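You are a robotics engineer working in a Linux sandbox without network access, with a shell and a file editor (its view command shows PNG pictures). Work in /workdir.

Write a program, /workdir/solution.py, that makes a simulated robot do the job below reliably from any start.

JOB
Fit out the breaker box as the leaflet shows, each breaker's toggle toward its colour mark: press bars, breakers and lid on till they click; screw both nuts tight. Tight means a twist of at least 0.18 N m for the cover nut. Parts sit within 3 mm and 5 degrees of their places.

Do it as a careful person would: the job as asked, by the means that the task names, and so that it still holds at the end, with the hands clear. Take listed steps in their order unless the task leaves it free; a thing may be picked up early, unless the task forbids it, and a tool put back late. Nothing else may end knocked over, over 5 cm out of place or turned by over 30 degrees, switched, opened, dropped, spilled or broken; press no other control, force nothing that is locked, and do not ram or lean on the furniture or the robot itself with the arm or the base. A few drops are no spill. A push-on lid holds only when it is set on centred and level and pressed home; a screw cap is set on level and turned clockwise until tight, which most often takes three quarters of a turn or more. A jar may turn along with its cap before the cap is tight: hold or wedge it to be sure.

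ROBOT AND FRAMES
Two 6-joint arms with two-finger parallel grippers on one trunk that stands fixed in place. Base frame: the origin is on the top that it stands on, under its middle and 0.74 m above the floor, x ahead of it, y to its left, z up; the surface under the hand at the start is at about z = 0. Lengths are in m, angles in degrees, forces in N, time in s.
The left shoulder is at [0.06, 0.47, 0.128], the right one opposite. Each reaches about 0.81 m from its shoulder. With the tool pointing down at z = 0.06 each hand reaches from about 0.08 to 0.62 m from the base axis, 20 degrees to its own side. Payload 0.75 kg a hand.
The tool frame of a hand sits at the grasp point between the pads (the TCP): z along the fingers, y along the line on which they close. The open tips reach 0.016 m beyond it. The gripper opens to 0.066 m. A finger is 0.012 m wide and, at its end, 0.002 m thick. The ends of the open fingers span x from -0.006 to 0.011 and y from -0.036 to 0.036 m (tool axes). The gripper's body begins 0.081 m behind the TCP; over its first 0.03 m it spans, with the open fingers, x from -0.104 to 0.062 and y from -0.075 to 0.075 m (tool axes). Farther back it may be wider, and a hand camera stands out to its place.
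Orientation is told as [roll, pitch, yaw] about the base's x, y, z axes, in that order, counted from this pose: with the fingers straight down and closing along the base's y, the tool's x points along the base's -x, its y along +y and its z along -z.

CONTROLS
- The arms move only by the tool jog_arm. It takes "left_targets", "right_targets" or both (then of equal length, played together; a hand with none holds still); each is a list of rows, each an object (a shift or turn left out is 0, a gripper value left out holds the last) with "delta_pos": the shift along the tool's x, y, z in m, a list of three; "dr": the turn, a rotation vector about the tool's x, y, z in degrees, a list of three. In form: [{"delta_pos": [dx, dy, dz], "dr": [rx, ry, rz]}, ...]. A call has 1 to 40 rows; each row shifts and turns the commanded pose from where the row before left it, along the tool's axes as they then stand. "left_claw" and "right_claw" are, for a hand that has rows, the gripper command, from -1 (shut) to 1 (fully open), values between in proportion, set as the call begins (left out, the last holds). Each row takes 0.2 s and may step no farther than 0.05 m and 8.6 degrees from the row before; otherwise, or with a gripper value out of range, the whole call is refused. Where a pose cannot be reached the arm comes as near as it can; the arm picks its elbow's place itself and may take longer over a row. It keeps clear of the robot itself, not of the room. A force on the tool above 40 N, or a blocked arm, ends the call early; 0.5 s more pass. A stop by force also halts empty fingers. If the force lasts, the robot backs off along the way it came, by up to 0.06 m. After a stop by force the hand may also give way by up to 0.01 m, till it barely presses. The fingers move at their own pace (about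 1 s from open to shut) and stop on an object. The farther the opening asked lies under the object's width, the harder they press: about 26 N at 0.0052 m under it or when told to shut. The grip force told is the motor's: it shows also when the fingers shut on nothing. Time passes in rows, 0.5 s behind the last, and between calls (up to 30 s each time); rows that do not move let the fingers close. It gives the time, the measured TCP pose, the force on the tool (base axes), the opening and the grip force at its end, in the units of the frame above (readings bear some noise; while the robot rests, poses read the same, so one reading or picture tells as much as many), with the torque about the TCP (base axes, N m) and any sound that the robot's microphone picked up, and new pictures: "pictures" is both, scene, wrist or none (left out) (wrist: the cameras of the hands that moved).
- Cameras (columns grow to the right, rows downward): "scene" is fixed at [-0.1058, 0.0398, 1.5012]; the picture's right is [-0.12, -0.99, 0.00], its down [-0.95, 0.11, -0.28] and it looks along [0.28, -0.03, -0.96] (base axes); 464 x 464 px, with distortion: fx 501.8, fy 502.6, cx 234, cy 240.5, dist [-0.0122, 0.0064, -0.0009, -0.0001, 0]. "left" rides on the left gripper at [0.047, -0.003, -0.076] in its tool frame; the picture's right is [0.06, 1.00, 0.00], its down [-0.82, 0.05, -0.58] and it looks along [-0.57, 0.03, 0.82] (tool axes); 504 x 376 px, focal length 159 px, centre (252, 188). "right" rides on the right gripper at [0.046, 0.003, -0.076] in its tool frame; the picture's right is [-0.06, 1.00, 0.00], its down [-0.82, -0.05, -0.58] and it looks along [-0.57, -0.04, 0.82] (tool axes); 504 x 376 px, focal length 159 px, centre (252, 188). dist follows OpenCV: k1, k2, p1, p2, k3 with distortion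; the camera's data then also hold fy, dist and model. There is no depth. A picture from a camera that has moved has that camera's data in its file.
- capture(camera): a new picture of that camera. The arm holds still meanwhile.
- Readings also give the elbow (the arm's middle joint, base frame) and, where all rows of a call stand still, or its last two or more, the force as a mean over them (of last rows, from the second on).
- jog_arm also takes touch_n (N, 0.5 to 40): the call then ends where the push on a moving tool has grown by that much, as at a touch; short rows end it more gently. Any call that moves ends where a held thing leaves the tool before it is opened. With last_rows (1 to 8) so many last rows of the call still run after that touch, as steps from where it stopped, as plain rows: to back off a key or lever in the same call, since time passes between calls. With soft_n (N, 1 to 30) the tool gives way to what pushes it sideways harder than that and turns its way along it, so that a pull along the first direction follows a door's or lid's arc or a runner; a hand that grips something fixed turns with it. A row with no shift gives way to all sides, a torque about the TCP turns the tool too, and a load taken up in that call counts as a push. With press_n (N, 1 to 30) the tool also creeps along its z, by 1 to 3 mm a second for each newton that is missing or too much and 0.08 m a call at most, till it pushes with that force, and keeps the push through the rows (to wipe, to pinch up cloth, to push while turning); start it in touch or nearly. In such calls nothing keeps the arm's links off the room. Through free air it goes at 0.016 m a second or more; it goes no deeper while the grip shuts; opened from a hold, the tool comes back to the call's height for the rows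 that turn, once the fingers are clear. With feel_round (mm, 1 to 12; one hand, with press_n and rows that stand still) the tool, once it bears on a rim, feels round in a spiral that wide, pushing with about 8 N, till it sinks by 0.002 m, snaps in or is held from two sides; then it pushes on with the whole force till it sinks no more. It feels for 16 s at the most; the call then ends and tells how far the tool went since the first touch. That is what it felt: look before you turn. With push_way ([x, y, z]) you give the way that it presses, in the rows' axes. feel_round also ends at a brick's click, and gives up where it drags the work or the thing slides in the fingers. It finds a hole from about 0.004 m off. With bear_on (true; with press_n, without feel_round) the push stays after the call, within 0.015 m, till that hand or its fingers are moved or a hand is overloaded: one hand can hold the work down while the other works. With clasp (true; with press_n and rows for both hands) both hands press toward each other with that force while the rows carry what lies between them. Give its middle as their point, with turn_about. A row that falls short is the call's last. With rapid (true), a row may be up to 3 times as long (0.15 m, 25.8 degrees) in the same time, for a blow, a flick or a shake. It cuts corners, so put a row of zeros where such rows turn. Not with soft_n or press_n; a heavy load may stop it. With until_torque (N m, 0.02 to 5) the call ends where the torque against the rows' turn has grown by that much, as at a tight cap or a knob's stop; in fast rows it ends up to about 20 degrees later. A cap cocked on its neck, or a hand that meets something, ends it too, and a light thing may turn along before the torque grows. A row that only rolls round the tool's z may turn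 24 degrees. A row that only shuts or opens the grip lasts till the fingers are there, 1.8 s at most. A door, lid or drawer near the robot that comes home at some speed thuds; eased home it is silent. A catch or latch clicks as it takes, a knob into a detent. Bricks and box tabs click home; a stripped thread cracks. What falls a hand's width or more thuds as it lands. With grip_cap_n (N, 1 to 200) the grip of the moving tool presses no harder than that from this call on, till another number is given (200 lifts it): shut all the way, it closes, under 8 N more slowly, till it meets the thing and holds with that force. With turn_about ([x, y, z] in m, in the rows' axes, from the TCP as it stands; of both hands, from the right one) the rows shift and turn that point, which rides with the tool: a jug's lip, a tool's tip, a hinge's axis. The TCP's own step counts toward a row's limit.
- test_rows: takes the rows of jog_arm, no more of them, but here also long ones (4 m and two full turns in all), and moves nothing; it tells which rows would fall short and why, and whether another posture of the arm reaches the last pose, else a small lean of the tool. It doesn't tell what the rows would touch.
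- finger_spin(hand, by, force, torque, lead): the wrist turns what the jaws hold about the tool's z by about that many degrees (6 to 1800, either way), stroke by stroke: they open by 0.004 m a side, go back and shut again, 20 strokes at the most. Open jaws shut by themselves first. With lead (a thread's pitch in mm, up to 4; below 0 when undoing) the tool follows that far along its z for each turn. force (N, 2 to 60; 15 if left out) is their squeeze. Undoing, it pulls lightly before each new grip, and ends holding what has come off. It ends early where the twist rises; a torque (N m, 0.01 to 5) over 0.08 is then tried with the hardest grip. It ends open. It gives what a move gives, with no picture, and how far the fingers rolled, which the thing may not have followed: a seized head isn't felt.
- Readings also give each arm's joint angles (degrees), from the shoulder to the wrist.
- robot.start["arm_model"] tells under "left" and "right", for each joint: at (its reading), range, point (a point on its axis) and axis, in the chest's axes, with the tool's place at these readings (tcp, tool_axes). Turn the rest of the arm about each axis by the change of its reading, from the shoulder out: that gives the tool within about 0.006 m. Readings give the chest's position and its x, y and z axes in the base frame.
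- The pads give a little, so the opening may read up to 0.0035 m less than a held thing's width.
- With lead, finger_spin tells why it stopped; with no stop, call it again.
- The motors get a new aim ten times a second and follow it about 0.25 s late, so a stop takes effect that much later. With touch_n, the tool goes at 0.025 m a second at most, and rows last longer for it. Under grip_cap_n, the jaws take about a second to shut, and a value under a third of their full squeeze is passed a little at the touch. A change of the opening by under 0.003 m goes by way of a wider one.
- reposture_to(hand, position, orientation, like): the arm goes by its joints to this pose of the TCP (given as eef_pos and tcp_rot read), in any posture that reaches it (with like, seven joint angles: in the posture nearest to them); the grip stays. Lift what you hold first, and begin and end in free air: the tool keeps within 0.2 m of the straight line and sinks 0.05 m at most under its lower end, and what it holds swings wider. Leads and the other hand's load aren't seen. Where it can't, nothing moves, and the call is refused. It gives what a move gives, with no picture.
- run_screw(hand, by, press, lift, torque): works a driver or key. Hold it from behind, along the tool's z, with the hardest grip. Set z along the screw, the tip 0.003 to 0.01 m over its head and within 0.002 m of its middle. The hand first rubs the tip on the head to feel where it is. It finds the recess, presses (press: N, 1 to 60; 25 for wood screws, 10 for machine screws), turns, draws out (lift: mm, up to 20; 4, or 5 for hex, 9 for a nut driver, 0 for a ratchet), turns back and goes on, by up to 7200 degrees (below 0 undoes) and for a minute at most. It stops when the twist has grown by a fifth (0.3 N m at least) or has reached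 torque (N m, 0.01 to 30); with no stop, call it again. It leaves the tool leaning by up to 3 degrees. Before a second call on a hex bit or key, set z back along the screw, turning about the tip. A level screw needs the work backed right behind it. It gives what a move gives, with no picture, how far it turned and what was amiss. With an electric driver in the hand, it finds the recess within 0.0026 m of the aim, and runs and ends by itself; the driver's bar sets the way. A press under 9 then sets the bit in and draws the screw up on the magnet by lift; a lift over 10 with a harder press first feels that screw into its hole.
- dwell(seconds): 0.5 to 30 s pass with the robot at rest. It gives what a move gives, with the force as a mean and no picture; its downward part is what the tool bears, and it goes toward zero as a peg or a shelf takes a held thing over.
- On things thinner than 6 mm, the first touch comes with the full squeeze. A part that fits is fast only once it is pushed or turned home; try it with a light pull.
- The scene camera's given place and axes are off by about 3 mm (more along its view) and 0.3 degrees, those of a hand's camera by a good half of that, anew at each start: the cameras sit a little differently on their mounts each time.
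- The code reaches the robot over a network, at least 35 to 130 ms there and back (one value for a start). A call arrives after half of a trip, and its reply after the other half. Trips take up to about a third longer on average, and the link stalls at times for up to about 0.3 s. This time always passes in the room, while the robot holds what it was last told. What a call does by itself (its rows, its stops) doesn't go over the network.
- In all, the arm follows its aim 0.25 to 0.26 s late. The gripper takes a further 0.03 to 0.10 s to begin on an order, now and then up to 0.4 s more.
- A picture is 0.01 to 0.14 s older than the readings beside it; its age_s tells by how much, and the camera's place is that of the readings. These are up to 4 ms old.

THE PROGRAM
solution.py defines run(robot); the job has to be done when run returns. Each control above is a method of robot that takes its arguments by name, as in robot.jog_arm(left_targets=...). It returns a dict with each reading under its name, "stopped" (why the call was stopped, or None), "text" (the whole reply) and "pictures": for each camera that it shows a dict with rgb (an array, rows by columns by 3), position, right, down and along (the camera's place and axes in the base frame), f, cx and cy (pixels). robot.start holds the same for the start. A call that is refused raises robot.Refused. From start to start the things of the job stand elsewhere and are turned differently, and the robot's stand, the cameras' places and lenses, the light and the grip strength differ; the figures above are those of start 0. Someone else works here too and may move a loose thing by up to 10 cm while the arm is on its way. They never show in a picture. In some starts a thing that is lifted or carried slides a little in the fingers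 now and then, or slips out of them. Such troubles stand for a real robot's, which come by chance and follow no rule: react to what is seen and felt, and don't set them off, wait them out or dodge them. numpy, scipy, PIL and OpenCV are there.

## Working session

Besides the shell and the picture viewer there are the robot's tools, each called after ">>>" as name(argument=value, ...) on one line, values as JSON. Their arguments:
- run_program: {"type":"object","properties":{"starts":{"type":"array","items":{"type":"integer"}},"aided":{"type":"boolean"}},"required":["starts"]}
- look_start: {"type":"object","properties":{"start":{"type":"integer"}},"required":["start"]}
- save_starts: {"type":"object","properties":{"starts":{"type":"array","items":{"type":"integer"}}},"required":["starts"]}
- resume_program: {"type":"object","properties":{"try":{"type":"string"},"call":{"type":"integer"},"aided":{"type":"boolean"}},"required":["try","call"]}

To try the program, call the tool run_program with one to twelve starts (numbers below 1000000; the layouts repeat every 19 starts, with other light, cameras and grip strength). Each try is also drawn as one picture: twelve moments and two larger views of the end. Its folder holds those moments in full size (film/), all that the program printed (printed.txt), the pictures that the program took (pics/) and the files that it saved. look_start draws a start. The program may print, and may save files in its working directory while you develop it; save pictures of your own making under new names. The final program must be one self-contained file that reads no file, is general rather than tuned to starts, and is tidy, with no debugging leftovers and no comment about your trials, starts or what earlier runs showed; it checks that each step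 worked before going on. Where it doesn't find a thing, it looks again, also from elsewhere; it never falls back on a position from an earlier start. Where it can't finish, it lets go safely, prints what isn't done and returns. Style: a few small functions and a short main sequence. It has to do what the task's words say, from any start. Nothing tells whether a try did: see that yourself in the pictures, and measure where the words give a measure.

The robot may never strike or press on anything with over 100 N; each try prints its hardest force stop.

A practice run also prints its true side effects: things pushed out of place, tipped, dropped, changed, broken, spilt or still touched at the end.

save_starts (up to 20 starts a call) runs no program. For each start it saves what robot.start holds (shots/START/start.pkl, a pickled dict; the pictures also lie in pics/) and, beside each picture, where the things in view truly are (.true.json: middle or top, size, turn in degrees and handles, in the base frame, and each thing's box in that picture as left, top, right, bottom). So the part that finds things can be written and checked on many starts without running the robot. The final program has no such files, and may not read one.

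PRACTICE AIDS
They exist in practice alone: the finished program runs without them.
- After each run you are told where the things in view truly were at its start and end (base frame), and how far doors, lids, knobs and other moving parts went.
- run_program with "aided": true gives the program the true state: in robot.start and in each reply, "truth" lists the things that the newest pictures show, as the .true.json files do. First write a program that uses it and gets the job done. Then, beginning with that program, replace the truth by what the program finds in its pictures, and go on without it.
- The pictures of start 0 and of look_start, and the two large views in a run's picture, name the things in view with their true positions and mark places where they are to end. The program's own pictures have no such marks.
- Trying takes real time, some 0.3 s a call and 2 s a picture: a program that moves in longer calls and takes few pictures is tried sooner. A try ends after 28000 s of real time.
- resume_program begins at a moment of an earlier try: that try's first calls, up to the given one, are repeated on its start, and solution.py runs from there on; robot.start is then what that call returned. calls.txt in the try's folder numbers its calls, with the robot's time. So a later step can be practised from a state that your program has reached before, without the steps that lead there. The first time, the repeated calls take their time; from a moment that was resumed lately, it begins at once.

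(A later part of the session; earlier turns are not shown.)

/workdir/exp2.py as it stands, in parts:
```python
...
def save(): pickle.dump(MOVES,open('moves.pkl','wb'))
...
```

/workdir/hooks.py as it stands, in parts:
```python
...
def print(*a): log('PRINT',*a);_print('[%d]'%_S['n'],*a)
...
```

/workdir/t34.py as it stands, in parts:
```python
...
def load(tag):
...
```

>>> run_program(starts=[141,142,143,144,145,146,147,148,149,150,151,152], aided=false)

```text
start 141: the program ran to its end; ended at 922 s after 571 calls; force stops 0; side effects: none; picture: runs/034_start141/film.png
truly, at the start (base frame, m): busbar comb middle [0.46, 0.075, 0.024], turned -90.0 degrees; breaker box cover middle [0.336, 0.469, 0.049], turned 167.0 degrees; earth terminal bar middle [0.457, 0.331, 0.021], turned -129.0 degrees; neutral terminal bar middle [0.476, 0.256, 0.021], turned -25.0 degrees; main breaker block middle [0.154, -0.174, 0.046], turned -178.0 degrees; twenty amp breaker middle [0.395, -0.14, 0.046], turned -90.0 degrees; ten amp breaker middle [0.25, -0.26, 0.046], turned -90.0 degrees; sixteen amp breaker middle [0.25, -0.14, 0.046], turned -90.0 degrees; sixteen amp breaker middle [0.395, -0.26, 0.046], turned -90.0 degrees; twenty amp breaker middle [0.25, -0.32, 0.046], turned -90.0 degrees; ten amp breaker middle [0.395, -0.2, 0.046], turned -90.0 degrees; sixteen amp breaker middle [0.25, -0.2, 0.046], turned -90.0 degrees; cover nut middle [0.39, 0.207, 0.019], turned 179.0 degrees; cover nut middle [0.478, -0.266, 0.019], turned 79.0 degrees; window lid middle [0.316, 0.307, 0.021], turned -154.0 degrees; breaker box back middle [0.265, 0.075, 0.052], turned -90.0 degrees
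truly, at the end (base frame, m): breaker box cover middle [0.264, 0.075, 0.059], turned 90.0 degrees; main breaker block middle [0.264, 0.138, 0.054], turned -90.0 degrees; twenty amp breaker middle [0.264, 0.038, 0.054], turned -90.0 degrees; ten amp breaker middle [0.264, 0.02, 0.054], turned -90.0 degrees; sixteen amp breaker middle [0.264, 0.002, 0.054], turned -90.0 degrees; sixteen amp breaker middle [0.264, 0.056, 0.054], turned -90.0 degrees; twenty amp breaker middle [0.264, 0.111, 0.054], turned -90.0 degrees; ten amp breaker middle [0.264, 0.093, 0.054], turned -91.0 degrees; sixteen amp breaker middle [0.264, 0.075, 0.054], turned -90.0 degrees; cover nut middle [0.264, 0.2, 0.09], turned 77.0 degrees; cover nut middle [0.264, -0.05, 0.09], turned -40.0 degrees; window lid middle [0.264, 0.075, 0.099], turned -90.0 degrees; breaker box back middle [0.264, 0.075, 0.052], turned -90.0 degrees; breaker box work board middle [0.325, 0.075, 0.01], turned -90.0 degrees

start 142: the program ran to its end; ended at 984 s after 626 calls; force stops 0; side effects: none; picture: runs/034_start142/film.png
truly, at the start (base frame, m): busbar comb middle [0.46, -0.025, 0.024], turned -90.0 degrees; breaker box cover middle [0.341, 0.365, 0.045], turned -15.0 degrees; earth terminal bar middle [0.417, -0.001, 0.021], turned -151.0 degrees; neutral terminal bar middle [0.349, -0.21, 0.021], turned -178.0 degrees; main breaker block middle [0.155, -0.322, 0.046], turned 27.0 degrees; twenty amp breaker middle [0.395, -0.24, 0.046], turned -90.0 degrees; ten amp breaker middle [0.25, -0.36, 0.046], turned -90.0 degrees; sixteen amp breaker middle [0.25, -0.24, 0.046], turned -90.0 degrees; sixteen amp breaker middle [0.395, -0.36, 0.046], turned -90.0 degrees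; twenty amp breaker middle [0.25, -0.42, 0.046], turned -90.0 degrees; ten amp breaker middle [0.395, -0.3, 0.046], turned -90.0 degrees; sixteen amp breaker middle [0.25, -0.3, 0.046], turned -90.0 degrees; cover nut middle [0.207, 0.148, 0.019], turned -11.0 degrees; cover nut middle [0.388, -0.086, 0.019], turned -164.0 degrees; window lid middle [0.325, 0.187, 0.021], turned 0.0 degrees; breaker box back middle [0.265, -0.025, 0.052], turned -90.0 degrees
truly, at the end (base frame, m): breaker box cover middle [0.264, -0.025, 0.059], turned -90.0 degrees; main breaker block middle [0.264, 0.039, 0.054], turned -90.0 degrees; twenty amp breaker middle [0.264, 0.011, 0.054], turned -90.0 degrees; ten amp breaker middle [0.264, -0.08, 0.054], turned -90.0 degrees; sixteen amp breaker middle [0.264, -0.043, 0.054], turned -90.0 degrees; sixteen amp breaker middle [0.264, -0.098, 0.054], turned -90.0 degrees; twenty amp breaker middle [0.264, -0.062, 0.054], turned -90.0 degrees; ten amp breaker middle [0.264, -0.007, 0.054], turned -90.0 degrees; sixteen amp breaker middle [0.264, -0.025, 0.054], turned -90.0 degrees; cover nut middle [0.264, 0.1, 0.09], turned 91.0 degrees; cover nut middle [0.264, -0.15, 0.09], turned -146.0 degrees; window lid middle [0.264, -0.025, 0.099], turned -90.0 degrees; breaker box back middle [0.264, -0.025, 0.052], turned -90.0 degrees
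Mishap: the blue breaker is no longer held as it was.

start 143: the program ran to its end; ended at 971 s after 598 calls; force stops 0; side effects: none; picture: runs/034_start143/film.png
truly, at the start (base frame, m): busbar comb middle [0.46, 0.025, 0.024], turned -90.0 degrees; breaker box cover middle [0.396, 0.45, 0.043], turned 175.0 degrees; earth terminal bar middle [0.485, -0.153, 0.021], turned 61.0 degrees; neutral terminal bar middle [0.405, 0.07, 0.021], turned -90.0 degrees; main breaker block middle [0.449, -0.392, 0.046], turned 82.0 degrees; twenty amp breaker middle [0.395, -0.19, 0.046], turned -90.0 degrees; ten amp breaker middle [0.25, -0.31, 0.046], turned -90.0 degrees; sixteen amp breaker middle [0.25, -0.19, 0.046], turned -90.0 degrees; sixteen amp breaker middle [0.395, -0.31, 0.046], turned -90.0 degrees; twenty amp breaker middle [0.25, -0.37, 0.046], turned -90.0 degrees; ten amp breaker middle [0.395, -0.25, 0.046], turned -90.0 degrees; sixteen amp breaker middle [0.25, -0.25, 0.046], turned -90.0 degrees; cover nut middle [0.203, 0.242, 0.019], turned -22.0 degrees; cover nut middle [0.42, -0.125, 0.019], turned 149.0 degrees; window lid middle [0.325, 0.237, 0.021], turned 0.0 degrees; breaker box work board middle [0.325, 0.025, 0.01], turned -90.0 degrees
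truly, at the end (base frame, m): breaker box cover middle [0.263, 0.023, 0.059], turned 90.0 degrees; main breaker block middle [0.263, 0.088, 0.054], turned -90.0 degrees; twenty amp breaker middle [0.263, -0.012, 0.054], turned -90.0 degrees; ten amp breaker middle [0.263, -0.03, 0.054], turned -90.0 degrees; sixteen amp breaker middle [0.263, -0.049, 0.054], turned -90.0 degrees; sixteen amp breaker middle [0.263, 0.006, 0.054], turned -90.0 degrees; twenty amp breaker middle [0.263, 0.061, 0.054], turned -90.0 degrees; ten amp breaker middle [0.263, 0.042, 0.054], turned -90.0 degrees; sixteen amp breaker middle [0.263, 0.024, 0.054], turned -91.0 degrees; cover nut middle [0.264, 0.149, 0.09], turned -122.0 degrees; cover nut middle [0.263, -0.101, 0.09], turned -48.0 degrees; window lid middle [0.263, 0.023, 0.099], turned -90.0 degrees; breaker box back middle [0.263, 0.024, 0.052], turned -90.0 degrees

start 144: the program ran to its end; ended at 1313 s after 755 calls; force stops 0; side effects: none; picture: runs/034_start144/film.png
truly, at the start (base frame, m): busbar comb middle [0.51, 0.025, 0.024], turned -90.0 degrees; breaker box cover middle [0.377, 0.436, 0.045], turned 35.0 degrees; earth terminal bar middle [0.476, 0.146, 0.021], turned -145.0 degrees; neutral terminal bar middle [0.457, 0.085, 0.021], turned -172.0 degrees; main breaker block middle [0.483, -0.423, 0.046], turned -91.0 degrees; twenty amp breaker middle [0.445, -0.19, 0.046], turned -90.0 degrees; ten amp breaker middle [0.3, -0.31, 0.046], turned -90.0 degrees; sixteen amp breaker middle [0.3, -0.19, 0.046], turned -90.0 degrees; sixteen amp breaker middle [0.445, -0.31, 0.046], turned -90.0 degrees; twenty amp breaker middle [0.3, -0.37, 0.046], turned -90.0 degrees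; ten amp breaker middle [0.445, -0.25, 0.046], turned -90.0 degrees; sixteen amp breaker middle [0.3, -0.25, 0.046], turned -90.0 degrees; cover nut middle [0.455, 0.041, 0.019], turned 23.0 degrees; cover nut middle [0.438, -0.357, 0.019], turned 3.0 degrees; window lid middle [0.375, 0.237, 0.021], turned 0.0 degrees; breaker box back middle [0.315, 0.025, 0.052], turned -90.0 degrees
truly, at the end (base frame, m): breaker box cover middle [0.313, 0.024, 0.059], turned -90.0 degrees; main breaker block middle [0.314, 0.088, 0.054], turned -90.0 degrees; twenty amp breaker middle [0.313, -0.012, 0.054], turned -90.0 degrees; ten amp breaker middle [0.313, -0.03, 0.054], turned -90.0 degrees; sixteen amp breaker middle [0.313, 0.006, 0.054], turned -90.0 degrees; sixteen amp breaker middle [0.313, -0.048, 0.054], turned -90.0 degrees; twenty amp breaker middle [0.314, 0.061, 0.054], turned -90.0 degrees; ten amp breaker middle [0.314, 0.043, 0.054], turned -90.0 degrees; sixteen amp breaker middle [0.313, 0.024, 0.054], turned -90.0 degrees; cover nut middle [0.314, 0.149, 0.09], turned -146.0 degrees; cover nut middle [0.313, -0.101, 0.09], turned -133.0 degrees; window lid middle [0.313, 0.024, 0.099], turned -90.0 degrees; breaker box back middle [0.313, 0.024, 0.052], turned -90.0 degrees
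Mishap: the nut is not where it was.
Mishap: the nut is not where it was.

start 145: the program ran to its end; ended at 1242 s after 746 calls; force stops 0; side effects: none; picture: runs/034_start145/film.png
truly, at the start (base frame, m): busbar comb middle [0.51, 0.025, 0.024], turned -90.0 degrees; breaker box cover middle [0.359, 0.468, 0.045], turned 74.0 degrees; earth terminal bar middle [0.529, -0.237, 0.021], turned -110.0 degrees; neutral terminal bar middle [0.455, -0.134, 0.021], turned 120.0 degrees; main breaker block middle [0.532, -0.344, 0.046], turned -7.0 degrees; twenty amp breaker middle [0.445, -0.19, 0.046], turned -90.0 degrees; ten amp breaker middle [0.3, -0.31, 0.046], turned -90.0 degrees; sixteen amp breaker middle [0.3, -0.19, 0.046], turned -90.0 degrees; sixteen amp breaker middle [0.445, -0.31, 0.046], turned -90.0 degrees; twenty amp breaker middle [0.3, -0.37, 0.046], turned -90.0 degrees; ten amp breaker middle [0.445, -0.25, 0.046], turned -90.0 degrees; sixteen amp breaker middle [0.3, -0.25, 0.046], turned -90.0 degrees; cover nut middle [0.54, -0.177, 0.019], turned -54.0 degrees; cover nut middle [0.525, -0.09, 0.019], turned 102.0 degrees; window lid middle [0.281, 0.263, 0.021], turned -180.0 degrees; breaker box back middle [0.315, 0.025, 0.052], turned -90.0 degrees
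truly, at the end (base frame, m): breaker box cover middle [0.31, 0.029, 0.059], turned 90.0 degrees; main breaker block middle [0.311, 0.092, 0.054], turned -90.0 degrees; twenty amp breaker middle [0.311, -0.008, 0.054], turned -90.0 degrees; ten amp breaker middle [0.311, 0.046, 0.054], turned -90.0 degrees; sixteen amp breaker middle [0.311, -0.045, 0.054], turned -90.0 degrees; sixteen amp breaker middle [0.311, 0.028, 0.054], turned -90.0 degrees; twenty amp breaker middle [0.311, 0.065, 0.054], turned -90.0 degrees; ten amp breaker middle [0.311, -0.026, 0.054], turned -90.0 degrees; sixteen amp breaker middle [0.311, 0.01, 0.054], turned -90.0 degrees; cover nut middle [0.311, -0.097, 0.09], turned 99.0 degrees; cover nut middle [0.311, 0.153, 0.09], turned -7.0 degrees; window lid middle [0.31, 0.029, 0.099], turned -90.0 degrees; breaker box back middle [0.311, 0.028, 0.052], turned -90.0 degrees; breaker box work board middle [0.372, 0.028, 0.01], turned -90.0 degrees
Mishap: the nut is not where it was.

start 146: the program ran to its end; ended at 1234 s after 755 calls; force stops 0; side effects: none; picture: runs/034_start146/film.png
truly, at the start (base frame, m): busbar comb middle [0.46, 0.075, 0.024], turned -90.0 degrees; breaker box cover middle [0.386, 0.491, 0.045], turned 150.0 degrees; earth terminal bar middle [0.424, 0.15, 0.021], turned -116.0 degrees; neutral terminal bar middle [0.393, -0.064, 0.021], turned -62.0 degrees; main breaker block middle [0.485, -0.374, 0.043], turned 151.0 degrees; twenty amp breaker middle [0.395, -0.14, 0.046], turned -90.0 degrees; ten amp breaker middle [0.25, -0.26, 0.046], turned -90.0 degrees; sixteen amp breaker middle [0.25, -0.14, 0.046], turned -90.0 degrees; sixteen amp breaker middle [0.395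, -0.26, 0.046], turned -90.0 degrees; twenty amp breaker middle [0.25, -0.32, 0.046], turned -90.0 degrees; ten amp breaker middle [0.395, -0.2, 0.046], turned -90.0 degrees; sixteen amp breaker middle [0.25, -0.2, 0.046], turned -90.0 degrees; cover nut middle [0.243, 0.299, 0.019], turned 157.0 degrees; cover nut middle [0.384, -0.317, 0.019], turned -106.0 degrees; window lid middle [0.398, 0.278, 0.021], turned -5.0 degrees; breaker box work board middle [0.325, 0.075, 0.01], turned -90.0 degrees
truly, at the end (base frame, m): breaker box cover middle [0.264, 0.074, 0.059], turned 90.0 degrees; main breaker block middle [0.264, 0.138, 0.054], turned -90.0 degrees; twenty amp breaker middle [0.264, 0.038, 0.054], turned -90.0 degrees; ten amp breaker middle [0.264, 0.02, 0.054], turned -90.0 degrees; sixteen amp breaker middle [0.264, 0.002, 0.054], turned -90.0 degrees; sixteen amp breaker middle [0.264, 0.056, 0.054], turned -90.0 degrees; twenty amp breaker middle [0.264, 0.111, 0.054], turned -90.0 degrees; ten amp breaker middle [0.264, 0.093, 0.054], turned -90.0 degrees; sixteen amp breaker middle [0.264, 0.074, 0.054], turned -90.0 degrees; cover nut middle [0.265, 0.199, 0.09], turned 137.0 degrees; cover nut middle [0.264, -0.051, 0.09], turned -146.0 degrees; window lid middle [0.264, 0.074, 0.099], turned -90.0 degrees; breaker box back middle [0.264, 0.074, 0.052], turned -90.0 degrees; breaker box work board middle [0.324, 0.074, 0.01], turned -90.0 degrees
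Mishap: the red breaker has slid in the fingers.
Mishap: the yellow breaker has slid in the fingers.
Mishap: the yellow breaker is no longer held as it was.
Mishap: the red breaker is no longer held as it was.

start 147: the program ran to its end; ended at 979 s after 598 calls; force stops 0; side effects: none; picture: runs/034_start147/film.png
truly, at the start (base frame, m): busbar comb middle [0.51, -0.025, 0.024], turned -90.0 degrees; breaker box cover middle [0.385, 0.413, 0.045], turned -140.0 degrees; earth terminal bar middle [0.43, -0.173, 0.021], turned 78.0 degrees; neutral terminal bar middle [0.464, 0.029, 0.021], turned -124.0 degrees; main breaker block middle [0.499, -0.53, 0.037], turned 87.0 degrees; twenty amp breaker middle [0.445, -0.24, 0.046], turned -90.0 degrees; ten amp breaker middle [0.3, -0.36, 0.046], turned -90.0 degrees; sixteen amp breaker middle [0.3, -0.24, 0.046], turned -90.0 degrees; sixteen amp breaker middle [0.445, -0.36, 0.046], turned -90.0 degrees; twenty amp breaker middle [0.3, -0.42, 0.046], turned -90.0 degrees; ten amp breaker middle [0.445, -0.3, 0.046], turned -90.0 degrees; sixteen amp breaker middle [0.3, -0.3, 0.046], turned -90.0 degrees; cover nut middle [0.544, 0.1, 0.019], turned 104.0 degrees; cover nut middle [0.429, 0.099, 0.019], turned 175.0 degrees; window lid middle [0.375, 0.187, 0.021], turned 0.0 degrees; breaker box back middle [0.315, -0.025, 0.052], turned -90.0 degrees
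truly, at the end (base frame, m): breaker box cover middle [0.313, -0.026, 0.059], turned 90.0 degrees; main breaker block middle [0.314, 0.039, 0.054], turned -90.0 degrees; twenty amp breaker middle [0.313, -0.061, 0.054], turned -90.0 degrees; ten amp breaker middle [0.313, -0.08, 0.054], turned -90.0 degrees; sixteen amp breaker middle [0.313, -0.043, 0.054], turned -90.0 degrees; sixteen amp breaker middle [0.313, -0.098, 0.054], turned -90.0 degrees; twenty amp breaker middle [0.314, 0.011, 0.054], turned -90.0 degrees; ten amp breaker middle [0.314, -0.007, 0.054], turned -90.0 degrees; sixteen amp breaker middle [0.314, -0.025, 0.054], turned -90.0 degrees; cover nut middle [0.313, -0.15, 0.09], turned 166.0 degrees; cover nut middle [0.314, 0.1, 0.09], turned -170.0 degrees; window lid middle [0.313, -0.026, 0.099], turned -90.0 degrees; breaker box back middle [0.314, -0.025, 0.052], turned -90.0 degrees

start 148: the program ran to its end; ended at 1096 s after 675 calls; force stops 0; side effects: none; picture: runs/034_start148/film.png
truly, at the start (base frame, m): busbar comb middle [0.51, 0.075, 0.024], turned -90.0 degrees; breaker box cover middle [0.399, 0.507, 0.045], turned -172.0 degrees; earth terminal bar middle [0.452, 0.159, 0.021], turned 58.0 degrees; neutral terminal bar middle [0.543, -0.218, 0.021], turned -93.0 degrees; main breaker block middle [0.412, -0.446, 0.037], turned 116.0 degrees; twenty amp breaker middle [0.445, -0.14, 0.046], turned -90.0 degrees; ten amp breaker middle [0.3, -0.26, 0.046], turned -90.0 degrees; sixteen amp breaker middle [0.3, -0.14, 0.046], turned -90.0 degrees; sixteen amp breaker middle [0.445, -0.26, 0.046], turned -90.0 degrees; twenty amp breaker middle [0.3, -0.32, 0.046], turned -90.0 degrees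; ten amp breaker middle [0.445, -0.2, 0.046], turned -90.0 degrees; sixteen amp breaker middle [0.3, -0.2, 0.046], turned -90.0 degrees; cover nut middle [0.499, 0.319, 0.019], turned -176.0 degrees; cover nut middle [0.272, -0.1, 0.019], turned 159.0 degrees; window lid middle [0.375, 0.287, 0.021], turned 0.0 degrees; breaker box back middle [0.315, 0.075, 0.052], turned -90.0 degrees
truly, at the end (base frame, m): breaker box cover middle [0.315, 0.074, 0.059], turned 90.0 degrees; main breaker block middle [0.315, 0.139, 0.054], turned -90.0 degrees; twenty amp breaker middle [0.314, 0.111, 0.054], turned -90.0 degrees; ten amp breaker middle [0.314, 0.093, 0.054], turned -90.0 degrees; sixteen amp breaker middle [0.314, 0.002, 0.054], turned -91.0 degrees; sixteen amp breaker middle [0.314, 0.075, 0.054], turned -91.0 degrees; twenty amp breaker middle [0.314, 0.039, 0.054], turned -90.0 degrees; ten amp breaker middle [0.314, 0.02, 0.054], turned -91.0 degrees; sixteen amp breaker middle [0.314, 0.057, 0.054], turned -90.0 degrees; cover nut middle [0.315, 0.2, 0.09], turned -49.0 degrees; cover nut middle [0.314, -0.05, 0.09], turned 108.0 degrees; window lid middle [0.315, 0.074, 0.099], turned -90.0 degrees; breaker box back middle [0.314, 0.075, 0.052], turned -90.0 degrees; breaker box work board middle [0.374, 0.075, 0.01], turned -90.0 degrees

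start 149: the program ran to its end; ended at 1078 s after 674 calls; force stops 0; side effects: none; picture: runs/034_start149/film.png
truly, at the start (base frame, m): busbar comb middle [0.51, -0.075, 0.024], turned -90.0 degrees; breaker box cover middle [0.398, 0.321, 0.045], turned -154.0 degrees; earth terminal bar middle [0.451, -0.148, 0.021], turned 171.0 degrees; neutral terminal bar middle [0.538, -0.223, 0.021], turned -85.0 degrees; main breaker block middle [0.525, -0.359, 0.046], turned -4.0 degrees; twenty amp breaker middle [0.445, -0.29, 0.046], turned -90.0 degrees; ten amp breaker middle [0.3, -0.41, 0.046], turned -90.0 degrees; sixteen amp breaker middle [0.3, -0.29, 0.046], turned -90.0 degrees; sixteen amp breaker middle [0.445, -0.41, 0.046], turned -90.0 degrees; twenty amp breaker middle [0.3, -0.47, 0.046], turned -90.0 degrees; ten amp breaker middle [0.445, -0.35, 0.046], turned -90.0 degrees; sixteen amp breaker middle [0.3, -0.35, 0.046], turned -90.0 degrees; cover nut middle [0.457, 0.076, 0.019], turned 51.0 degrees; cover nut middle [0.443, 0.028, 0.019], turned -103.0 degrees; window lid middle [0.375, 0.137, 0.021], turned 0.0 degrees; breaker box back middle [0.315, -0.075, 0.052], turned -90.0 degrees
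truly, at the end (base frame, m): breaker box cover middle [0.315, -0.076, 0.059], turned 90.0 degrees; main breaker block middle [0.314, -0.011, 0.054], turned -89.0 degrees; twenty amp breaker middle [0.314, -0.111, 0.054], turned -90.0 degrees; ten amp breaker middle [0.314, -0.057, 0.054], turned -90.0 degrees; sixteen amp breaker middle [0.314, -0.148, 0.054], turned -90.0 degrees; sixteen amp breaker middle [0.314, -0.075, 0.054], turned -90.0 degrees; twenty amp breaker middle [0.314, -0.039, 0.054], turned -89.0 degrees; ten amp breaker middle [0.314, -0.13, 0.054], turned -90.0 degrees; sixteen amp breaker middle [0.314, -0.093, 0.054], turned -90.0 degrees; cover nut middle [0.314, 0.05, 0.09], turned -29.0 degrees; cover nut middle [0.314, -0.2, 0.09], turned 63.0 degrees; window lid middle [0.315, -0.076, 0.099], turned 90.0 degrees; breaker box back middle [0.314, -0.075, 0.052], turned -90.0 degrees; breaker box work board middle [0.375, -0.075, 0.01], turned -90.0 degrees

start 150: the program ran to its end; ended at 1957 s after 1127 calls; force stops 0; side effects: none; picture: runs/034_start150/film.png
truly, at the start (base frame, m): busbar comb middle [0.51, 0.075, 0.024], turned -90.0 degrees; breaker box cover middle [0.424, 0.504, 0.045], turned 94.0 degrees; earth terminal bar middle [0.589, -0.194, 0.006], turned -124.0 degrees; neutral terminal bar middle [0.516, 0.243, 0.021], turned 30.0 degrees; main breaker block middle [0.283, -0.428, 0.018], turned -79.0 degrees; twenty amp breaker middle [0.445, -0.14, 0.046], turned -90.0 degrees; ten amp breaker middle [0.3, -0.26, 0.046], turned -90.0 degrees; sixteen amp breaker middle [0.3, -0.14, 0.046], turned -90.0 degrees; sixteen amp breaker middle [0.445, -0.26, 0.046], turned -90.0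 degrees; twenty amp breaker middle [0.3, -0.32, 0.046], turned -90.0 degrees; ten amp breaker middle [0.445, -0.2, 0.046], turned -90.0 degrees; sixteen amp breaker middle [0.3, -0.2, 0.046], turned -90.0 degrees; cover nut middle [0.246, 0.273, 0.019], turned -24.0 degrees; cover nut middle [0.217, -0.235, 0.019], turned 124.0 degrees; window lid middle [0.375, 0.287, 0.021], turned 0.0 degrees; breaker box back middle [0.315, 0.075, 0.052], turned -90.0 degrees
truly, at the end (base frame, m): breaker box cover middle [0.312, 0.074, 0.059], turned -90.0 degrees; main breaker block middle [0.313, 0.138, 0.054], turned -90.0 degrees; twenty amp breaker middle [0.313, 0.111, 0.054], turned -90.0 degrees; ten amp breaker middle [0.313, 0.093, 0.054], turned -90.0 degrees; sixteen amp breaker middle [0.313, 0.002, 0.054], turned -90.0 degrees; sixteen amp breaker middle [0.313, 0.075, 0.054], turned -91.0 degrees; twenty amp breaker middle [0.313, 0.038, 0.054], turned -90.0 degrees; ten amp breaker middle [0.313, 0.02, 0.054], turned -90.0 degrees; sixteen amp breaker middle [0.313, 0.056, 0.054], turned -90.0 degrees; cover nut middle [0.313, 0.2, 0.09], turned 136.0 degrees; cover nut middle [0.313, -0.05, 0.09], turned 4.0 degrees; window lid middle [0.312, 0.074, 0.099], turned -90.0 degrees; breaker box back middle [0.313, 0.075, 0.052], turned -90.0 degrees; breaker box work board middle [0.373, 0.074, 0.01], turned -90.0 degrees
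Mishap: the earth bar is not where it was.
Mishap: no earth bar is to be seen.

start 151: the program ran to its end; ended at 1277 s after 817 calls; force stops 0; side effects: none; picture: runs/034_start151/film.png
truly, at the start (base frame, m): busbar comb middle [0.51, 0.025, 0.024], turned -90.0 degrees; breaker box cover middle [0.45, 0.403, 0.044], turned -1.0 degrees; earth terminal bar middle [0.532, -0.257, 0.021], turned 40.0 degrees; neutral terminal bar middle [0.464, 0.042, 0.021], turned -117.0 degrees; main breaker block middle [0.406, -0.439, 0.043], turned 180.0 degrees; twenty amp breaker middle [0.445, -0.19, 0.046], turned -90.0 degrees; ten amp breaker middle [0.3, -0.31, 0.046], turned -90.0 degrees; sixteen amp breaker middle [0.3, -0.19, 0.046], turned -90.0 degrees; sixteen amp breaker middle [0.445, -0.31, 0.046], turned -90.0 degrees; twenty amp breaker middle [0.3, -0.37, 0.046], turned -90.0 degrees; ten amp breaker middle [0.445, -0.25, 0.046], turned -90.0 degrees; sixteen amp breaker middle [0.3, -0.25, 0.046], turned -90.0 degrees; cover nut middle [0.524, 0.201, 0.019], turned 123.0 degrees; cover nut middle [0.529, -0.189, 0.019], turned -170.0 degrees; window lid middle [0.375, 0.237, 0.021], turned 0.0 degrees; breaker box back middle [0.315, 0.025, 0.052], turned -90.0 degrees
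truly, at the end (base frame, m): breaker box cover middle [0.314, 0.025, 0.059], turned -90.0 degrees; main breaker block middle [0.314, 0.089, 0.054], turned -90.0 degrees; twenty amp breaker middle [0.314, -0.011, 0.054], turned -90.0 degrees; ten amp breaker middle [0.314, -0.029, 0.054], turned -90.0 degrees; sixteen amp breaker middle [0.314, -0.047, 0.054], turned -90.0 degrees; sixteen amp breaker middle [0.314, 0.026, 0.054], turned -90.0 degrees; twenty amp breaker middle [0.314, 0.062, 0.054], turned -90.0 degrees; ten amp breaker middle [0.314, 0.044, 0.054], turned -90.0 degrees; sixteen amp breaker middle [0.314, 0.007, 0.054], turned -90.0 degrees; cover nut middle [0.314, 0.151, 0.09], turned -116.0 degrees; cover nut middle [0.314, -0.099, 0.09], turned 167.0 degrees; window lid middle [0.314, 0.025, 0.099], turned -90.0 degrees; breaker box back middle [0.314, 0.026, 0.052], turned -90.0 degrees
Mishap: the blue breaker has slid in the fingers.
Mishap: the lid is not where it was.

start 152: the program ran to its end; ended at 1137 s after 723 calls; force stops 0; side effects: none; picture: runs/034_start152/film.png
truly, at the start (base frame, m): busbar comb middle [0.46, -0.025, 0.024], turned -90.0 degrees; breaker box cover middle [0.341, 0.36, 0.045], turned -10.0 degrees; earth terminal bar middle [0.416, -0.047, 0.021], turned -117.0 degrees; neutral terminal bar middle [0.405, 0.057, 0.021], turned 18.0 degrees; main breaker block middle [0.459, -0.467, 0.043], turned -11.0 degrees; twenty amp breaker middle [0.395, -0.24, 0.046], turned -90.0 degrees; ten amp breaker middle [0.25, -0.36, 0.046], turned -90.0 degrees; sixteen amp breaker middle [0.25, -0.24, 0.046], turned -90.0 degrees; sixteen amp breaker middle [0.395, -0.36, 0.046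], turned -90.0 degrees; twenty amp breaker middle [0.25, -0.42, 0.046], turned -90.0 degrees; ten amp breaker middle [0.395, -0.3, 0.046], turned -90.0 degrees; sixteen amp breaker middle [0.25, -0.3, 0.046], turned -90.0 degrees; cover nut middle [0.485, -0.225, 0.019], turned -66.0 degrees; cover nut middle [0.169, -0.26, 0.019], turned 153.0 degrees; window lid middle [0.384, 0.186, 0.021], turned -9.0 degrees; breaker box back middle [0.265, -0.025, 0.052], turned -90.0 degrees
truly, at the end (base frame, m): breaker box cover middle [0.264, -0.026, 0.059], turned -90.0 degrees; main breaker block middle [0.264, 0.037, 0.054], turned -90.0 degrees; twenty amp breaker middle [0.264, -0.063, 0.054], turned -90.0 degrees; ten amp breaker middle [0.264, -0.008, 0.054], turned -90.0 degrees; sixteen amp breaker middle [0.264, -0.099, 0.054], turned -90.0 degrees; sixteen amp breaker middle [0.264, -0.026, 0.054], turned -90.0 degrees; twenty amp breaker middle [0.264, 0.01, 0.054], turned -90.0 degrees; ten amp breaker middle [0.264, -0.081, 0.054], turned -90.0 degrees; sixteen amp breaker middle [0.264, -0.045, 0.054], turned -90.0 degrees; cover nut middle [0.264, -0.151, 0.09], turned -119.0 degrees; cover nut middle [0.265, 0.099, 0.09], turned 50.0 degrees; window lid middle [0.264, -0.026, 0.099], turned -90.0 degrees; breaker box back middle [0.264, -0.026, 0.052], turned -90.0 degrees; breaker box work board middle [0.324, -0.026, 0.01], turned -90.0 degrees
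```

```bash
cd /workdir && cat pv.py && ls runs/034_start150 runs/034_start150/film && ls runs/034_start150/pics | wc -l && ls runs/034_start150/pics | head -20 && head -30 runs/034_start150/calls.txt | cut -c1-220
```

```text
import sys,glob,os
from PIL import Image,ImageDraw
run=sys.argv[1];ks=list(map(int,sys.argv[2:]))
F=[f for f in sorted(glob.glob('runs/'+run+'/pics/*.png'),key=lambda f:int(os.path.basename(f).split('_')[0])) if not os.path.basename(f).startswith('000')]
n=3;W=Image.new('RGB',(504*n,376*((len(ks)+n-1)//n)))
for i,k in enumerate(ks):
    im=Image.open(F[k-1]).convert('RGB').rotate(180);ImageDraw.Draw(im).text((4,4),'%d %s'%(k,os.path.basename(F[k-1])),fill='yellow');W.paste(im,(504*(i%n),376*(i//n)))
W.save('v/a.png')
runs/034_start150:
calls.txt
film
film.png
pics
printed.txt
solution.py

runs/034_start150/film:
00_0s.png
01_40s.png
02_99s.png
03_178s.png
04_266s.png
05_445s.png
06_652s.png
07_1000s.png
08_1168s.png
09_1372s.png
10_1687s.png
11_1957s.png
558
000_left.json
000_left.png
000_right.json
000_right.png
000_scene.json
000_scene.png
004_scene.json
004_scene.png
007_left.json
007_left.png
009_left.json
009_left.png
012_left.json
012_left.png
014_left.json
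014_left.png
018_right.json
018_right.png
021_right.json
021_right.png
1 2.6 s jog_arm
2 5.8 s jog_arm
3 5.8 s capture
4 11.7 s jog_arm
5 11.7 s capture
6 15.9 s jog_arm
7 15.9 s capture
8 22.5 s jog_arm
9 22.6 s capture
10 26.4 s jog_arm
11 26.5 s capture
12 30.3 s jog_arm
13 35.1 s jog_arm
14 35.2 s capture
15 39.5 s jog_arm
16 39.6 s capture
17 46.0 s jog_arm
18 46.1 s capture
19 49.9 s jog_arm
20 49.9 s capture
21 54.4 s jog_arm
22 54.4 s capture
23 57.2 s jog_arm
24 57.3 s capture
25 59.2 s jog_arm
26 59.3 s capture
27 62.1 s jog_arm
28 62.2 s capture
29 64.1 s jog_arm
30 64.2 s capture
```

View /workdir/runs/034_start150/film.png

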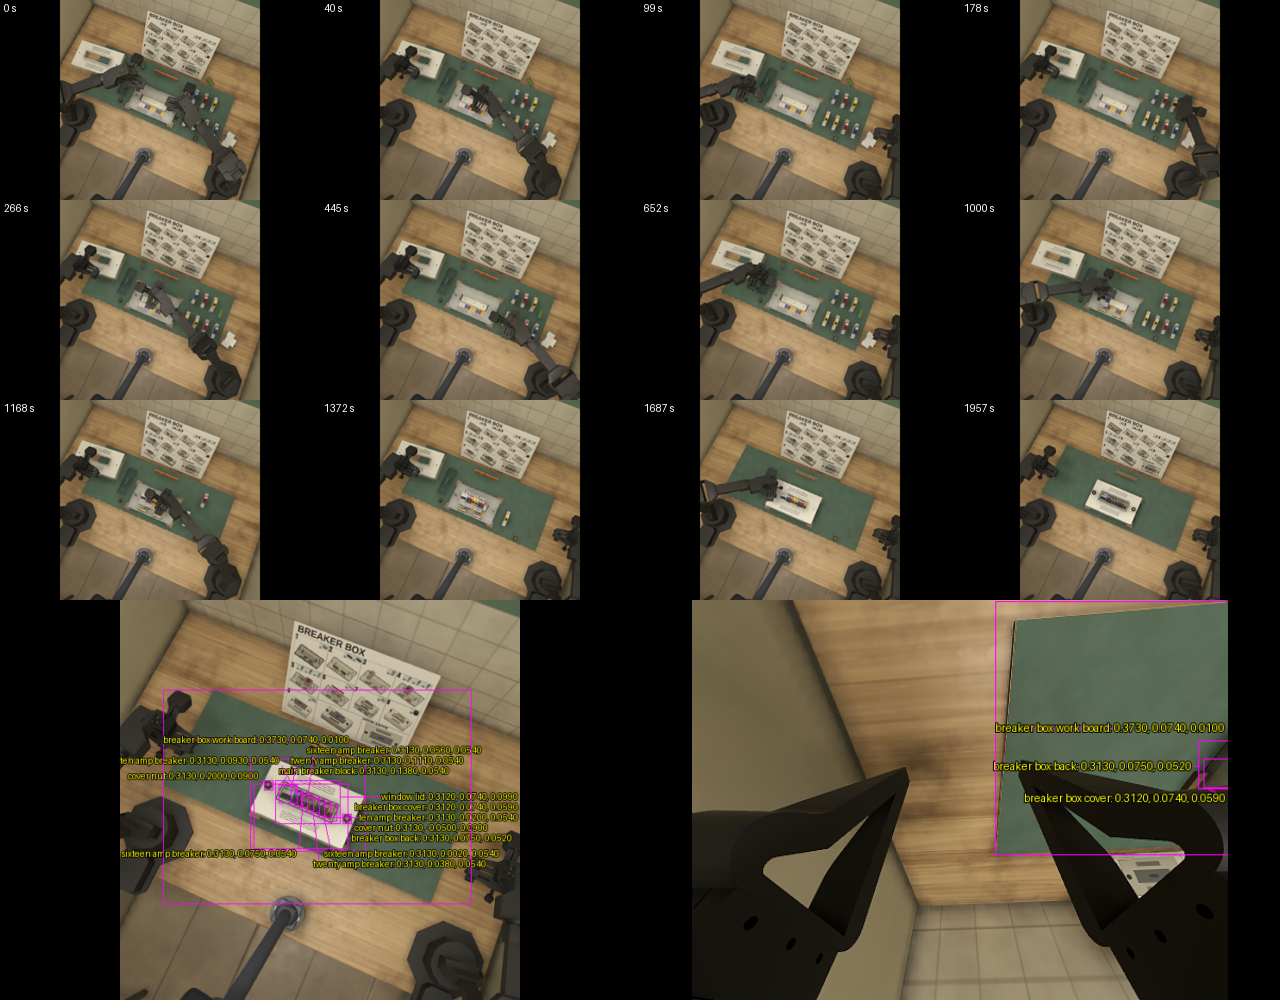

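```bash
cd /workdir && cat runs/034_start150/pics/007_left.json; echo; cat replay.py; grep -n "def look\|def sight_box" -A3 src/g_bench.py | head -20
```

```text
{"position": [0.2858, 0.1007, 0.2012], "right": [-0.0635, 0.9831, -0.1716], "down": [0.8149, 0.1503, 0.5599], "along": [0.5762, -0.1042, -0.8107], "f": 159.0, "cx": 252.0, "cy": 188.0, "age_s": 0.046}
from dev import *
class Rep:
    """offline bench for an unaided run folder"""
    def __init__(s,run,n):
        s.F=[f for f in sorted(glob.glob('runs/'+run+'/pics/*.png'),key=lambda f:int(os.path.basename(f).split('_')[0])) if not os.path.basename(f).startswith('000')]
        fk=Fake(n);s.b=b=Bench(fk);s.mount={}
        for a in b.arms:
            s.mount[a.name]=inv(chain(a.shoulder,a.q)[-1])@View(fk.start['pictures'][a.name]).pose;a.move=lambda *x,**k:None
        fk.capture=lambda camera:{'pictures':{'scene':s.pic(1)}}
        b.find_box()
        for k in range(2,10): a,v=s.look(k);b.sight_box(a,v)
    def pic(s,k):
        f=s.F[k-1];j=json.load(open(f[:-4]+'.json'));j['rgb']=np.array(Image.open(f).convert('RGB'));return j
    def look(s,k,gap=FULL_GAP):
        a=next(a for a in s.b.arms if a.name in s.F[k-1]);v=View(s.pic(k));a.q=joints_for(a.shoulder,v.pose@inv(s.mount[a.name]));a.gap=gap
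        return a,a.aim(v)
165:    def sight_box(self, arm, view):
166-        """Correct the arm's errors by where its picture shows the box and what is fitted in it."""
167-        marks = [(BOX, self.box)] + [(thing.kind.shape, thing.pose) for thing in self.things if thing.step]
168-        others = [body for body in self.bodies() if not any(body[1] is T and body[0] is shape for shape, T in marks)]
```

```bash
cd /workdir && cat > chk.py <<'E'
import sys,glob,os,json,numpy as np,cv2
from PIL import Image,ImageDraw
B={141:(.265,.075),142:(.265,-.025),143:(.265,.025),144:(.315,.025),145:(.315,.025),146:(.265,.075),147:(.315,-.025),148:(.315,.075),149:(.315,-.075),150:(.315,.075),151:(.315,.025),152:(.265,-.025)}
def cands(n):
    out=[]
    for f in sorted(glob.glob(f'runs/034_start{n}/pics/*.png'),key=lambda f:int(os.path.basename(f).split('_')[0])):
        if 'scene' in f: continue
        j=json.load(open(f[:-4]+'.json'));p=np.array(j['position'])
        if np.hypot(*(p[:2]-B[n]))>0.16: continue
        R=np.array([j['right'],j['down'],j['along']])
        g=np.array([(B[n][0]+x,B[n][1]+y,0.05) for x in np.linspace(-.06,.06,13) for y in np.linspace(-.12,.12,25)])
        c=(g-p)@R.T
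        if (c[:,2]<0.02).any(): continue
        uv=(c[:,:2]/c[:,2:]*j['f']+[j['cx'],j['cy']]).astype(int)
        ok=(uv>=0).all(1)&(uv<[504,376]).all(1)
        if ok.mean()<.6: continue
        im=np.array(Image.open(f).convert('RGB')).astype(float)
        hsv=cv2.cvtColor(im.astype(np.uint8),cv2.COLOR_RGB2HSV)
        px=im[uv[ok,1],uv[ok,0]]
        out.append((f,np.median(px.mean(1)),(px.mean(1)>0.8*np.percentile(px.mean(1),90)).mean()))
    return out
if __name__=='__main__':
    for n in map(int,sys.argv[1:]):
        print(n,[(os.path.basename(f)[:-4],int(m),round(w,2)) for f,m,w in cands(n)[-32:]])
E
python3 chk.py 141 150
```

```text
141 [('024_right', 153, np.float64(0.36)), ('026_right', 103, np.float64(0.34)), ('029_right', 129, np.float64(0.49)), ('059_left', 114, np.float64(0.53)), ('098_left', 41, np.float64(0.26)), ('104_left', 30, np.float64(0.23)), ('206_right', 80, np.float64(0.18)), ('231_right', 87, np.float64(0.18)), ('234_right', 82, np.float64(0.21)), ('255_right', 77, np.float64(0.15)), ('258_right', 76, np.float64(0.18)), ('276_right', 75, np.float64(0.21)), ('279_right', 80, np.float64(0.19)), ('288_left', 65, np.float64(0.25)), ('308_right', 79, np.float64(0.19)), ('312_right', 79, np.float64(0.2)), ('330_right', 85, np.float64(0.14)), ('333_right', 75, np.float64(0.18)), ('347_right', 85, np.float64(0.22)), ('356_right', 78, np.float64(0.22)), ('363_right', 93, np.float64(0.2)), ('373_right', 87, np.float64(0.21)), ('394_left', 58, np.float64(0.18)), ('399_left', 43, np.float64(0.18)), ('407_left', 74, np.float64(0.24)), ('409_left', 81, np.float64(0.25)), ('411_left', 82, np.float64(0.31)), ('424_left', 52, np.float64(0.18)), ('429_left', 49, np.float64(0.15)), ('439_left', 96, np.float64(0.28)), ('606_left', 38, np.float64(0.11)), ('611_left',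 32, np.float64(0.15))]
150 [('720_left', 94, np.float64(0.31)), ('730_left', 96, np.float64(0.26)), ('739_left', 127, np.float64(0.41)), ('767_left', 104, np.float64(0.3)), ('786_right', 70, np.float64(0.17)), ('789_right', 69, np.float64(0.21)), ('800_left', 86, np.float64(0.25)), ('821_right', 123, np.float64(0.27)), ('824_right', 115, np.float64(0.26)), ('836_right', 92, np.float64(0.22)), ('856_left', 84, np.float64(0.24)), ('859_left', 62, np.float64(0.22)), ('867_left', 119, np.float64(0.33)), ('869_left', 117, np.float64(0.26)), ('871_left', 76, np.float64(0.22)), ('879_left', 70, np.float64(0.23)), ('888_left', 77, np.float64(0.24)), ('896_left', 72, np.float64(0.23)), ('905_left', 76, np.float64(0.23)), ('915_left', 86, np.float64(0.25)), ('924_left', 77, np.float64(0.26)), ('932_left', 67, np.float64(0.22)), ('942_left', 106, np.float64(0.29)), ('955_left', 64, np.float64(0.31)), ('960_left', 56, np.float64(0.19)), ('973_left', 127, np.float64(0.36)), ('985_left', 31, np.float64(0.25)), ('989_left', 36, np.float64(0.22)), ('1091_right', 130, np.float64(0.3)), ('1161_right', 127, np.float64(0.31)), ('1175_left', 43, np.float64(0.21)), ('1178_left', 38, np.float64(0.14))]
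```

```bash
cd /workdir && cat > chk2.py <<'E'
from chk import *
def sheet(fs,out,n=4):
    W=Image.new('RGB',(504*n,376*((len(fs)+n-1)//n)))
    for i,f in enumerate(fs):
        im=Image.open(f).convert('RGB').rotate(180);ImageDraw.Draw(im).text((4,4),f[9:],fill='yellow');W.paste(im,(504*(i%n),376*(i//n)))
    W.save(out)
fs=[]
for n in B:
    c=cands(n);k=[int(os.path.basename(f).split('_')[0]) for f,_,_ in c]
    # the last picture before the long stretch in which the cover is handled and the nuts are turned
    tail=[i for i in range(len(k)-1) if k[i]>0.55*k[-1] and k[i+1]-k[i]>60]
    i=tail[0] if tail else len(k)-3
    print(n,[os.path.basename(f)[:-4] for f,_,_ in c[max(0,i-6):i+3]])
    fs.append(c[i][0])
sheet(fs,'v/a.png')
E
python3 chk2.py
```

```text
141 ['399_left', '407_left', '409_left', '411_left', '424_left', '429_left', '439_left', '606_left', '611_left']
142 ['422_right', '433_right', '435_right', '438_left', '453_left', '458_left', '467_left', '567_right', '572_right']
143 ['406_left', '420_left', '425_left', '434_left', '447_left', '450_left', '457_left', '547_right', '552_right']
144 ['568_left', '570_left', '575_left', '582_right', '588_right', '603_left', '608_left', '709_right', '714_right']
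145 ['569_left', '574_left', '580_left', '585_right', '591_right', '607_left', '611_left', '699_right', '709_right']
146 ['577_left', '586_left', '588_left', '590_left', '603_left', '607_left', '616_left', '710_right', '715_right']
147 ['386_right', '394_right', '396_right', '399_left', '412_left', '415_left', '428_left', '551_right', '555_right']
148 ['470_left', '479_left', '481_left', '483_left', '497_left', '502_left', '514_left', '624_right', '694_right']
149 ['470_right', '481_right', '491_right', '500_right', '510_right', '521_right', '529_right', '625_right', '628_right']
150 ['932_left', '942_left', '955_left', '960_left', '973_left', '985_left', '989_left', '1091_right', '1161_right']
151 ['605_left', '614_left', '628_left', '633_left', '641_left', '654_left', '657_left', '747_right', '810_right']
152 ['495_right', '508_left', '517_right', '528_left', '540_left', '544_left', '552_left', '680_right', '748_right']
```

View /workdir/v/a.png

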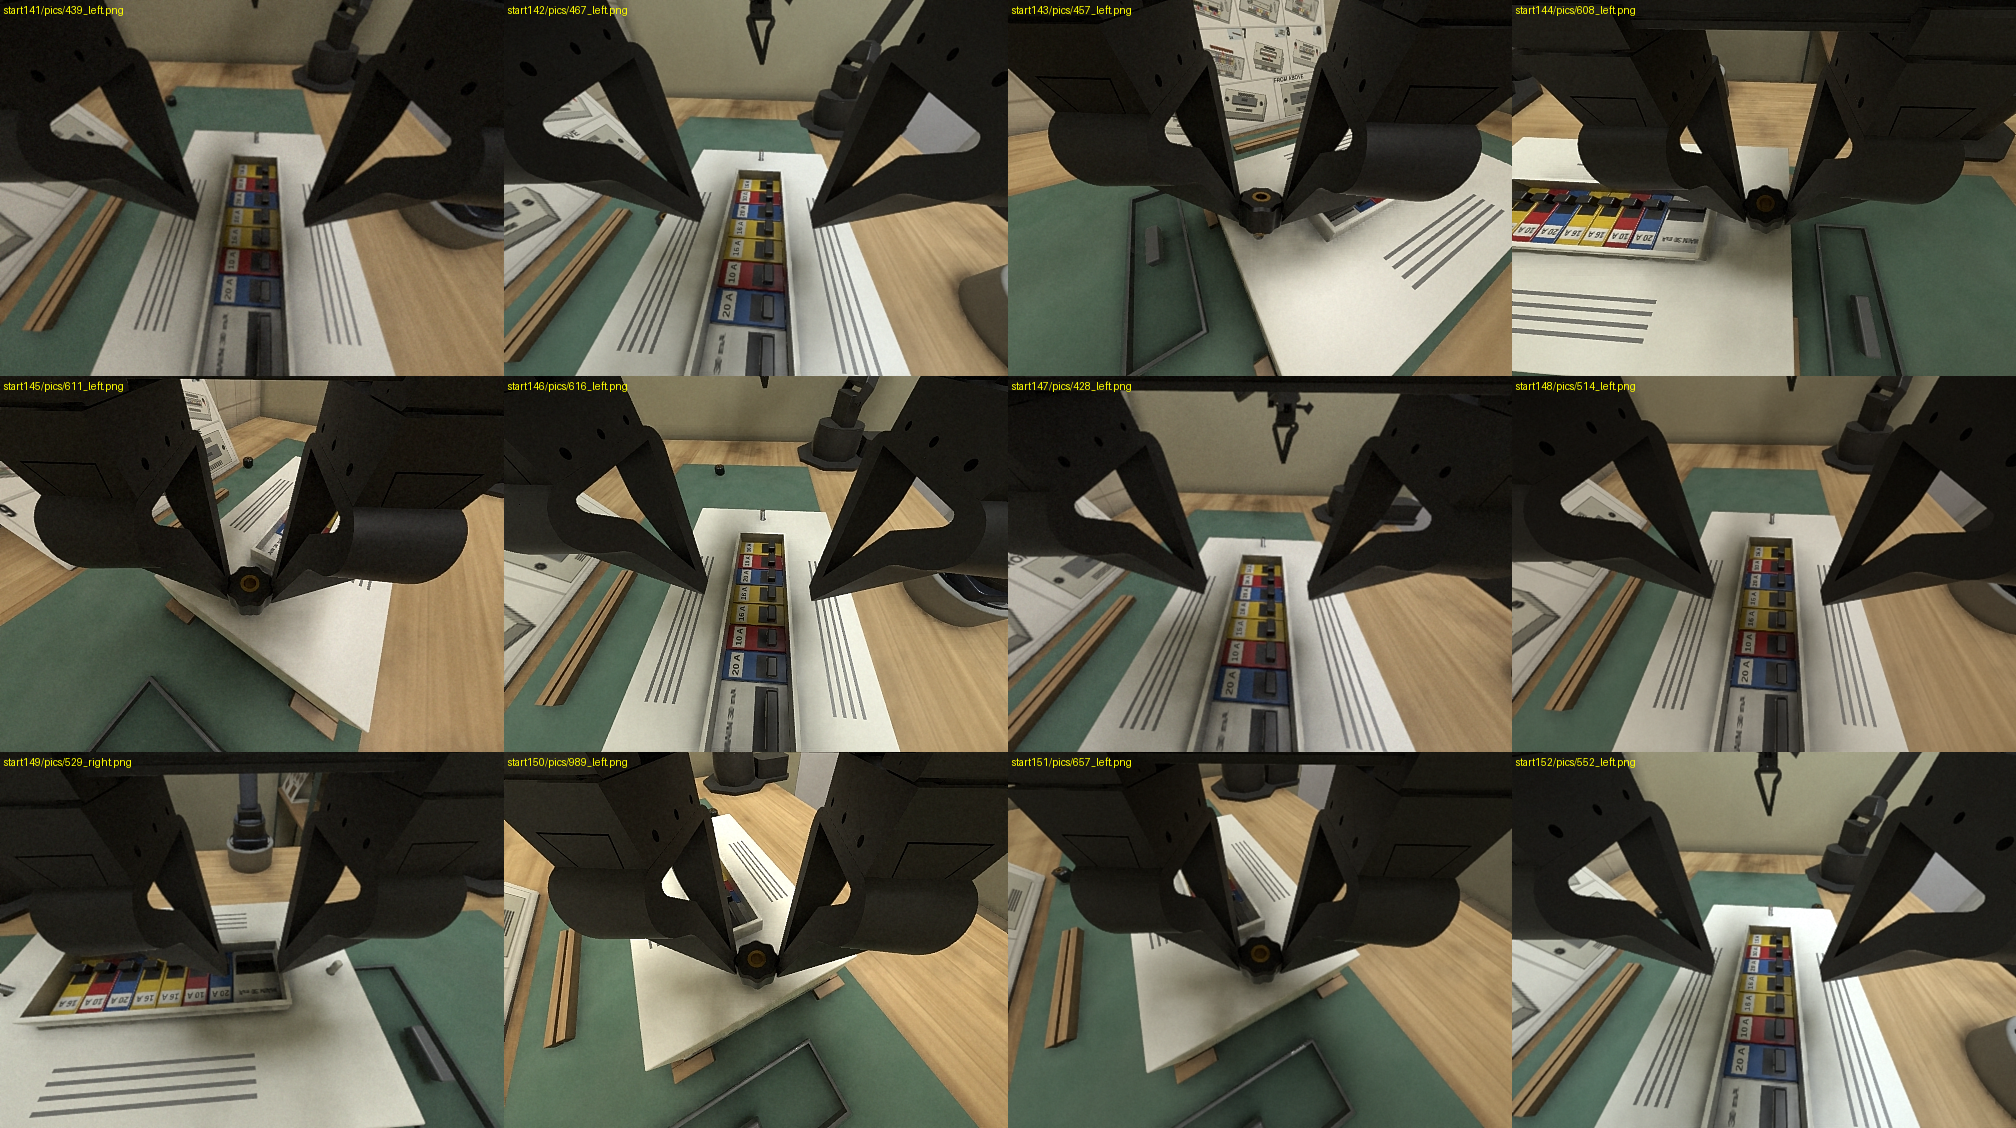

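```bash
cd /workdir && cat > chk3.py <<'E'
from chk import *
def sheet(fs,out,n=4):
    W=Image.new('RGB',(504*n,376*((len(fs)+n-1)//n)))
    for i,f in enumerate(fs):
        im=Image.open(f).convert('RGB').rotate(180);ImageDraw.Draw(im).text((4,4),f[9:],fill='yellow');W.paste(im,(504*(i%n),376*(i//n)))
    W.save(out)
C={141:(.336,.469),142:(.341,.365),143:(.396,.45),144:(.377,.436),145:(.359,.468),146:(.386,.491),147:(.385,.413),148:(.399,.507),149:(.398,.321),150:(.424,.504),151:(.45,.403),152:(.341,.36)}
fs=[]
for n in B:
    F=[f for f in sorted(glob.glob(f'runs/034_start{n}/pics/*.png'),key=lambda f:int(os.path.basename(f).split('_')[0])) if 'scene' not in f]
    P=np.array([json.load(open(f[:-4]+'.json'))['position'] for f in F])
    near=np.hypot(*(P[:,:2]-C[n]).T)<0.14
    i=next(i for i in range(len(F)//2,len(F)) if near[i] and near[i+1])
    print(n,[os.path.basename(f)[:-4] for f in F[i-5:i+2]])
    fs.append(F[i-1])
sheet(fs,'v/a.png')
E
python3 chk3.py
```

```text
141 ['394_left', '399_left', '407_left', '409_left', '411_left', '414_left', '417_left']
142 ['418_right', '422_right', '433_right', '435_right', '438_left', '440_left', '446_left']
143 ['390_left', '393_left', '402_left', '404_left', '406_left', '408_left', '412_left']
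144 ['492_left', '501_left', '510_left', '518_left', '526_left', '528_left', '532_left']
145 ['481_left', '490_left', '499_left', '507_left', '516_left', '518_left', '523_left']
146 ['573_left', '577_left', '586_left', '588_left', '590_left', '592_left', '595_left']
147 ['381_right', '386_right', '394_right', '396_right', '399_left', '401_left', '404_left']
148 ['465_left', '470_left', '479_left', '481_left', '483_left', '485_left', '489_left']
149 ['398_right', '406_right', '416_right', '424_right', '434_left', '436_left', '441_left']
150 ['339_left', '341_left', '343_left', '346_left', '348_left', '350_left', '352_left']
151 ['585_left', '587_left', '595_left', '605_left', '614_left', '616_left', '620_left']
152 ['487_right', '495_right', '508_left', '517_right', '528_left', '530_left', '533_left']
```

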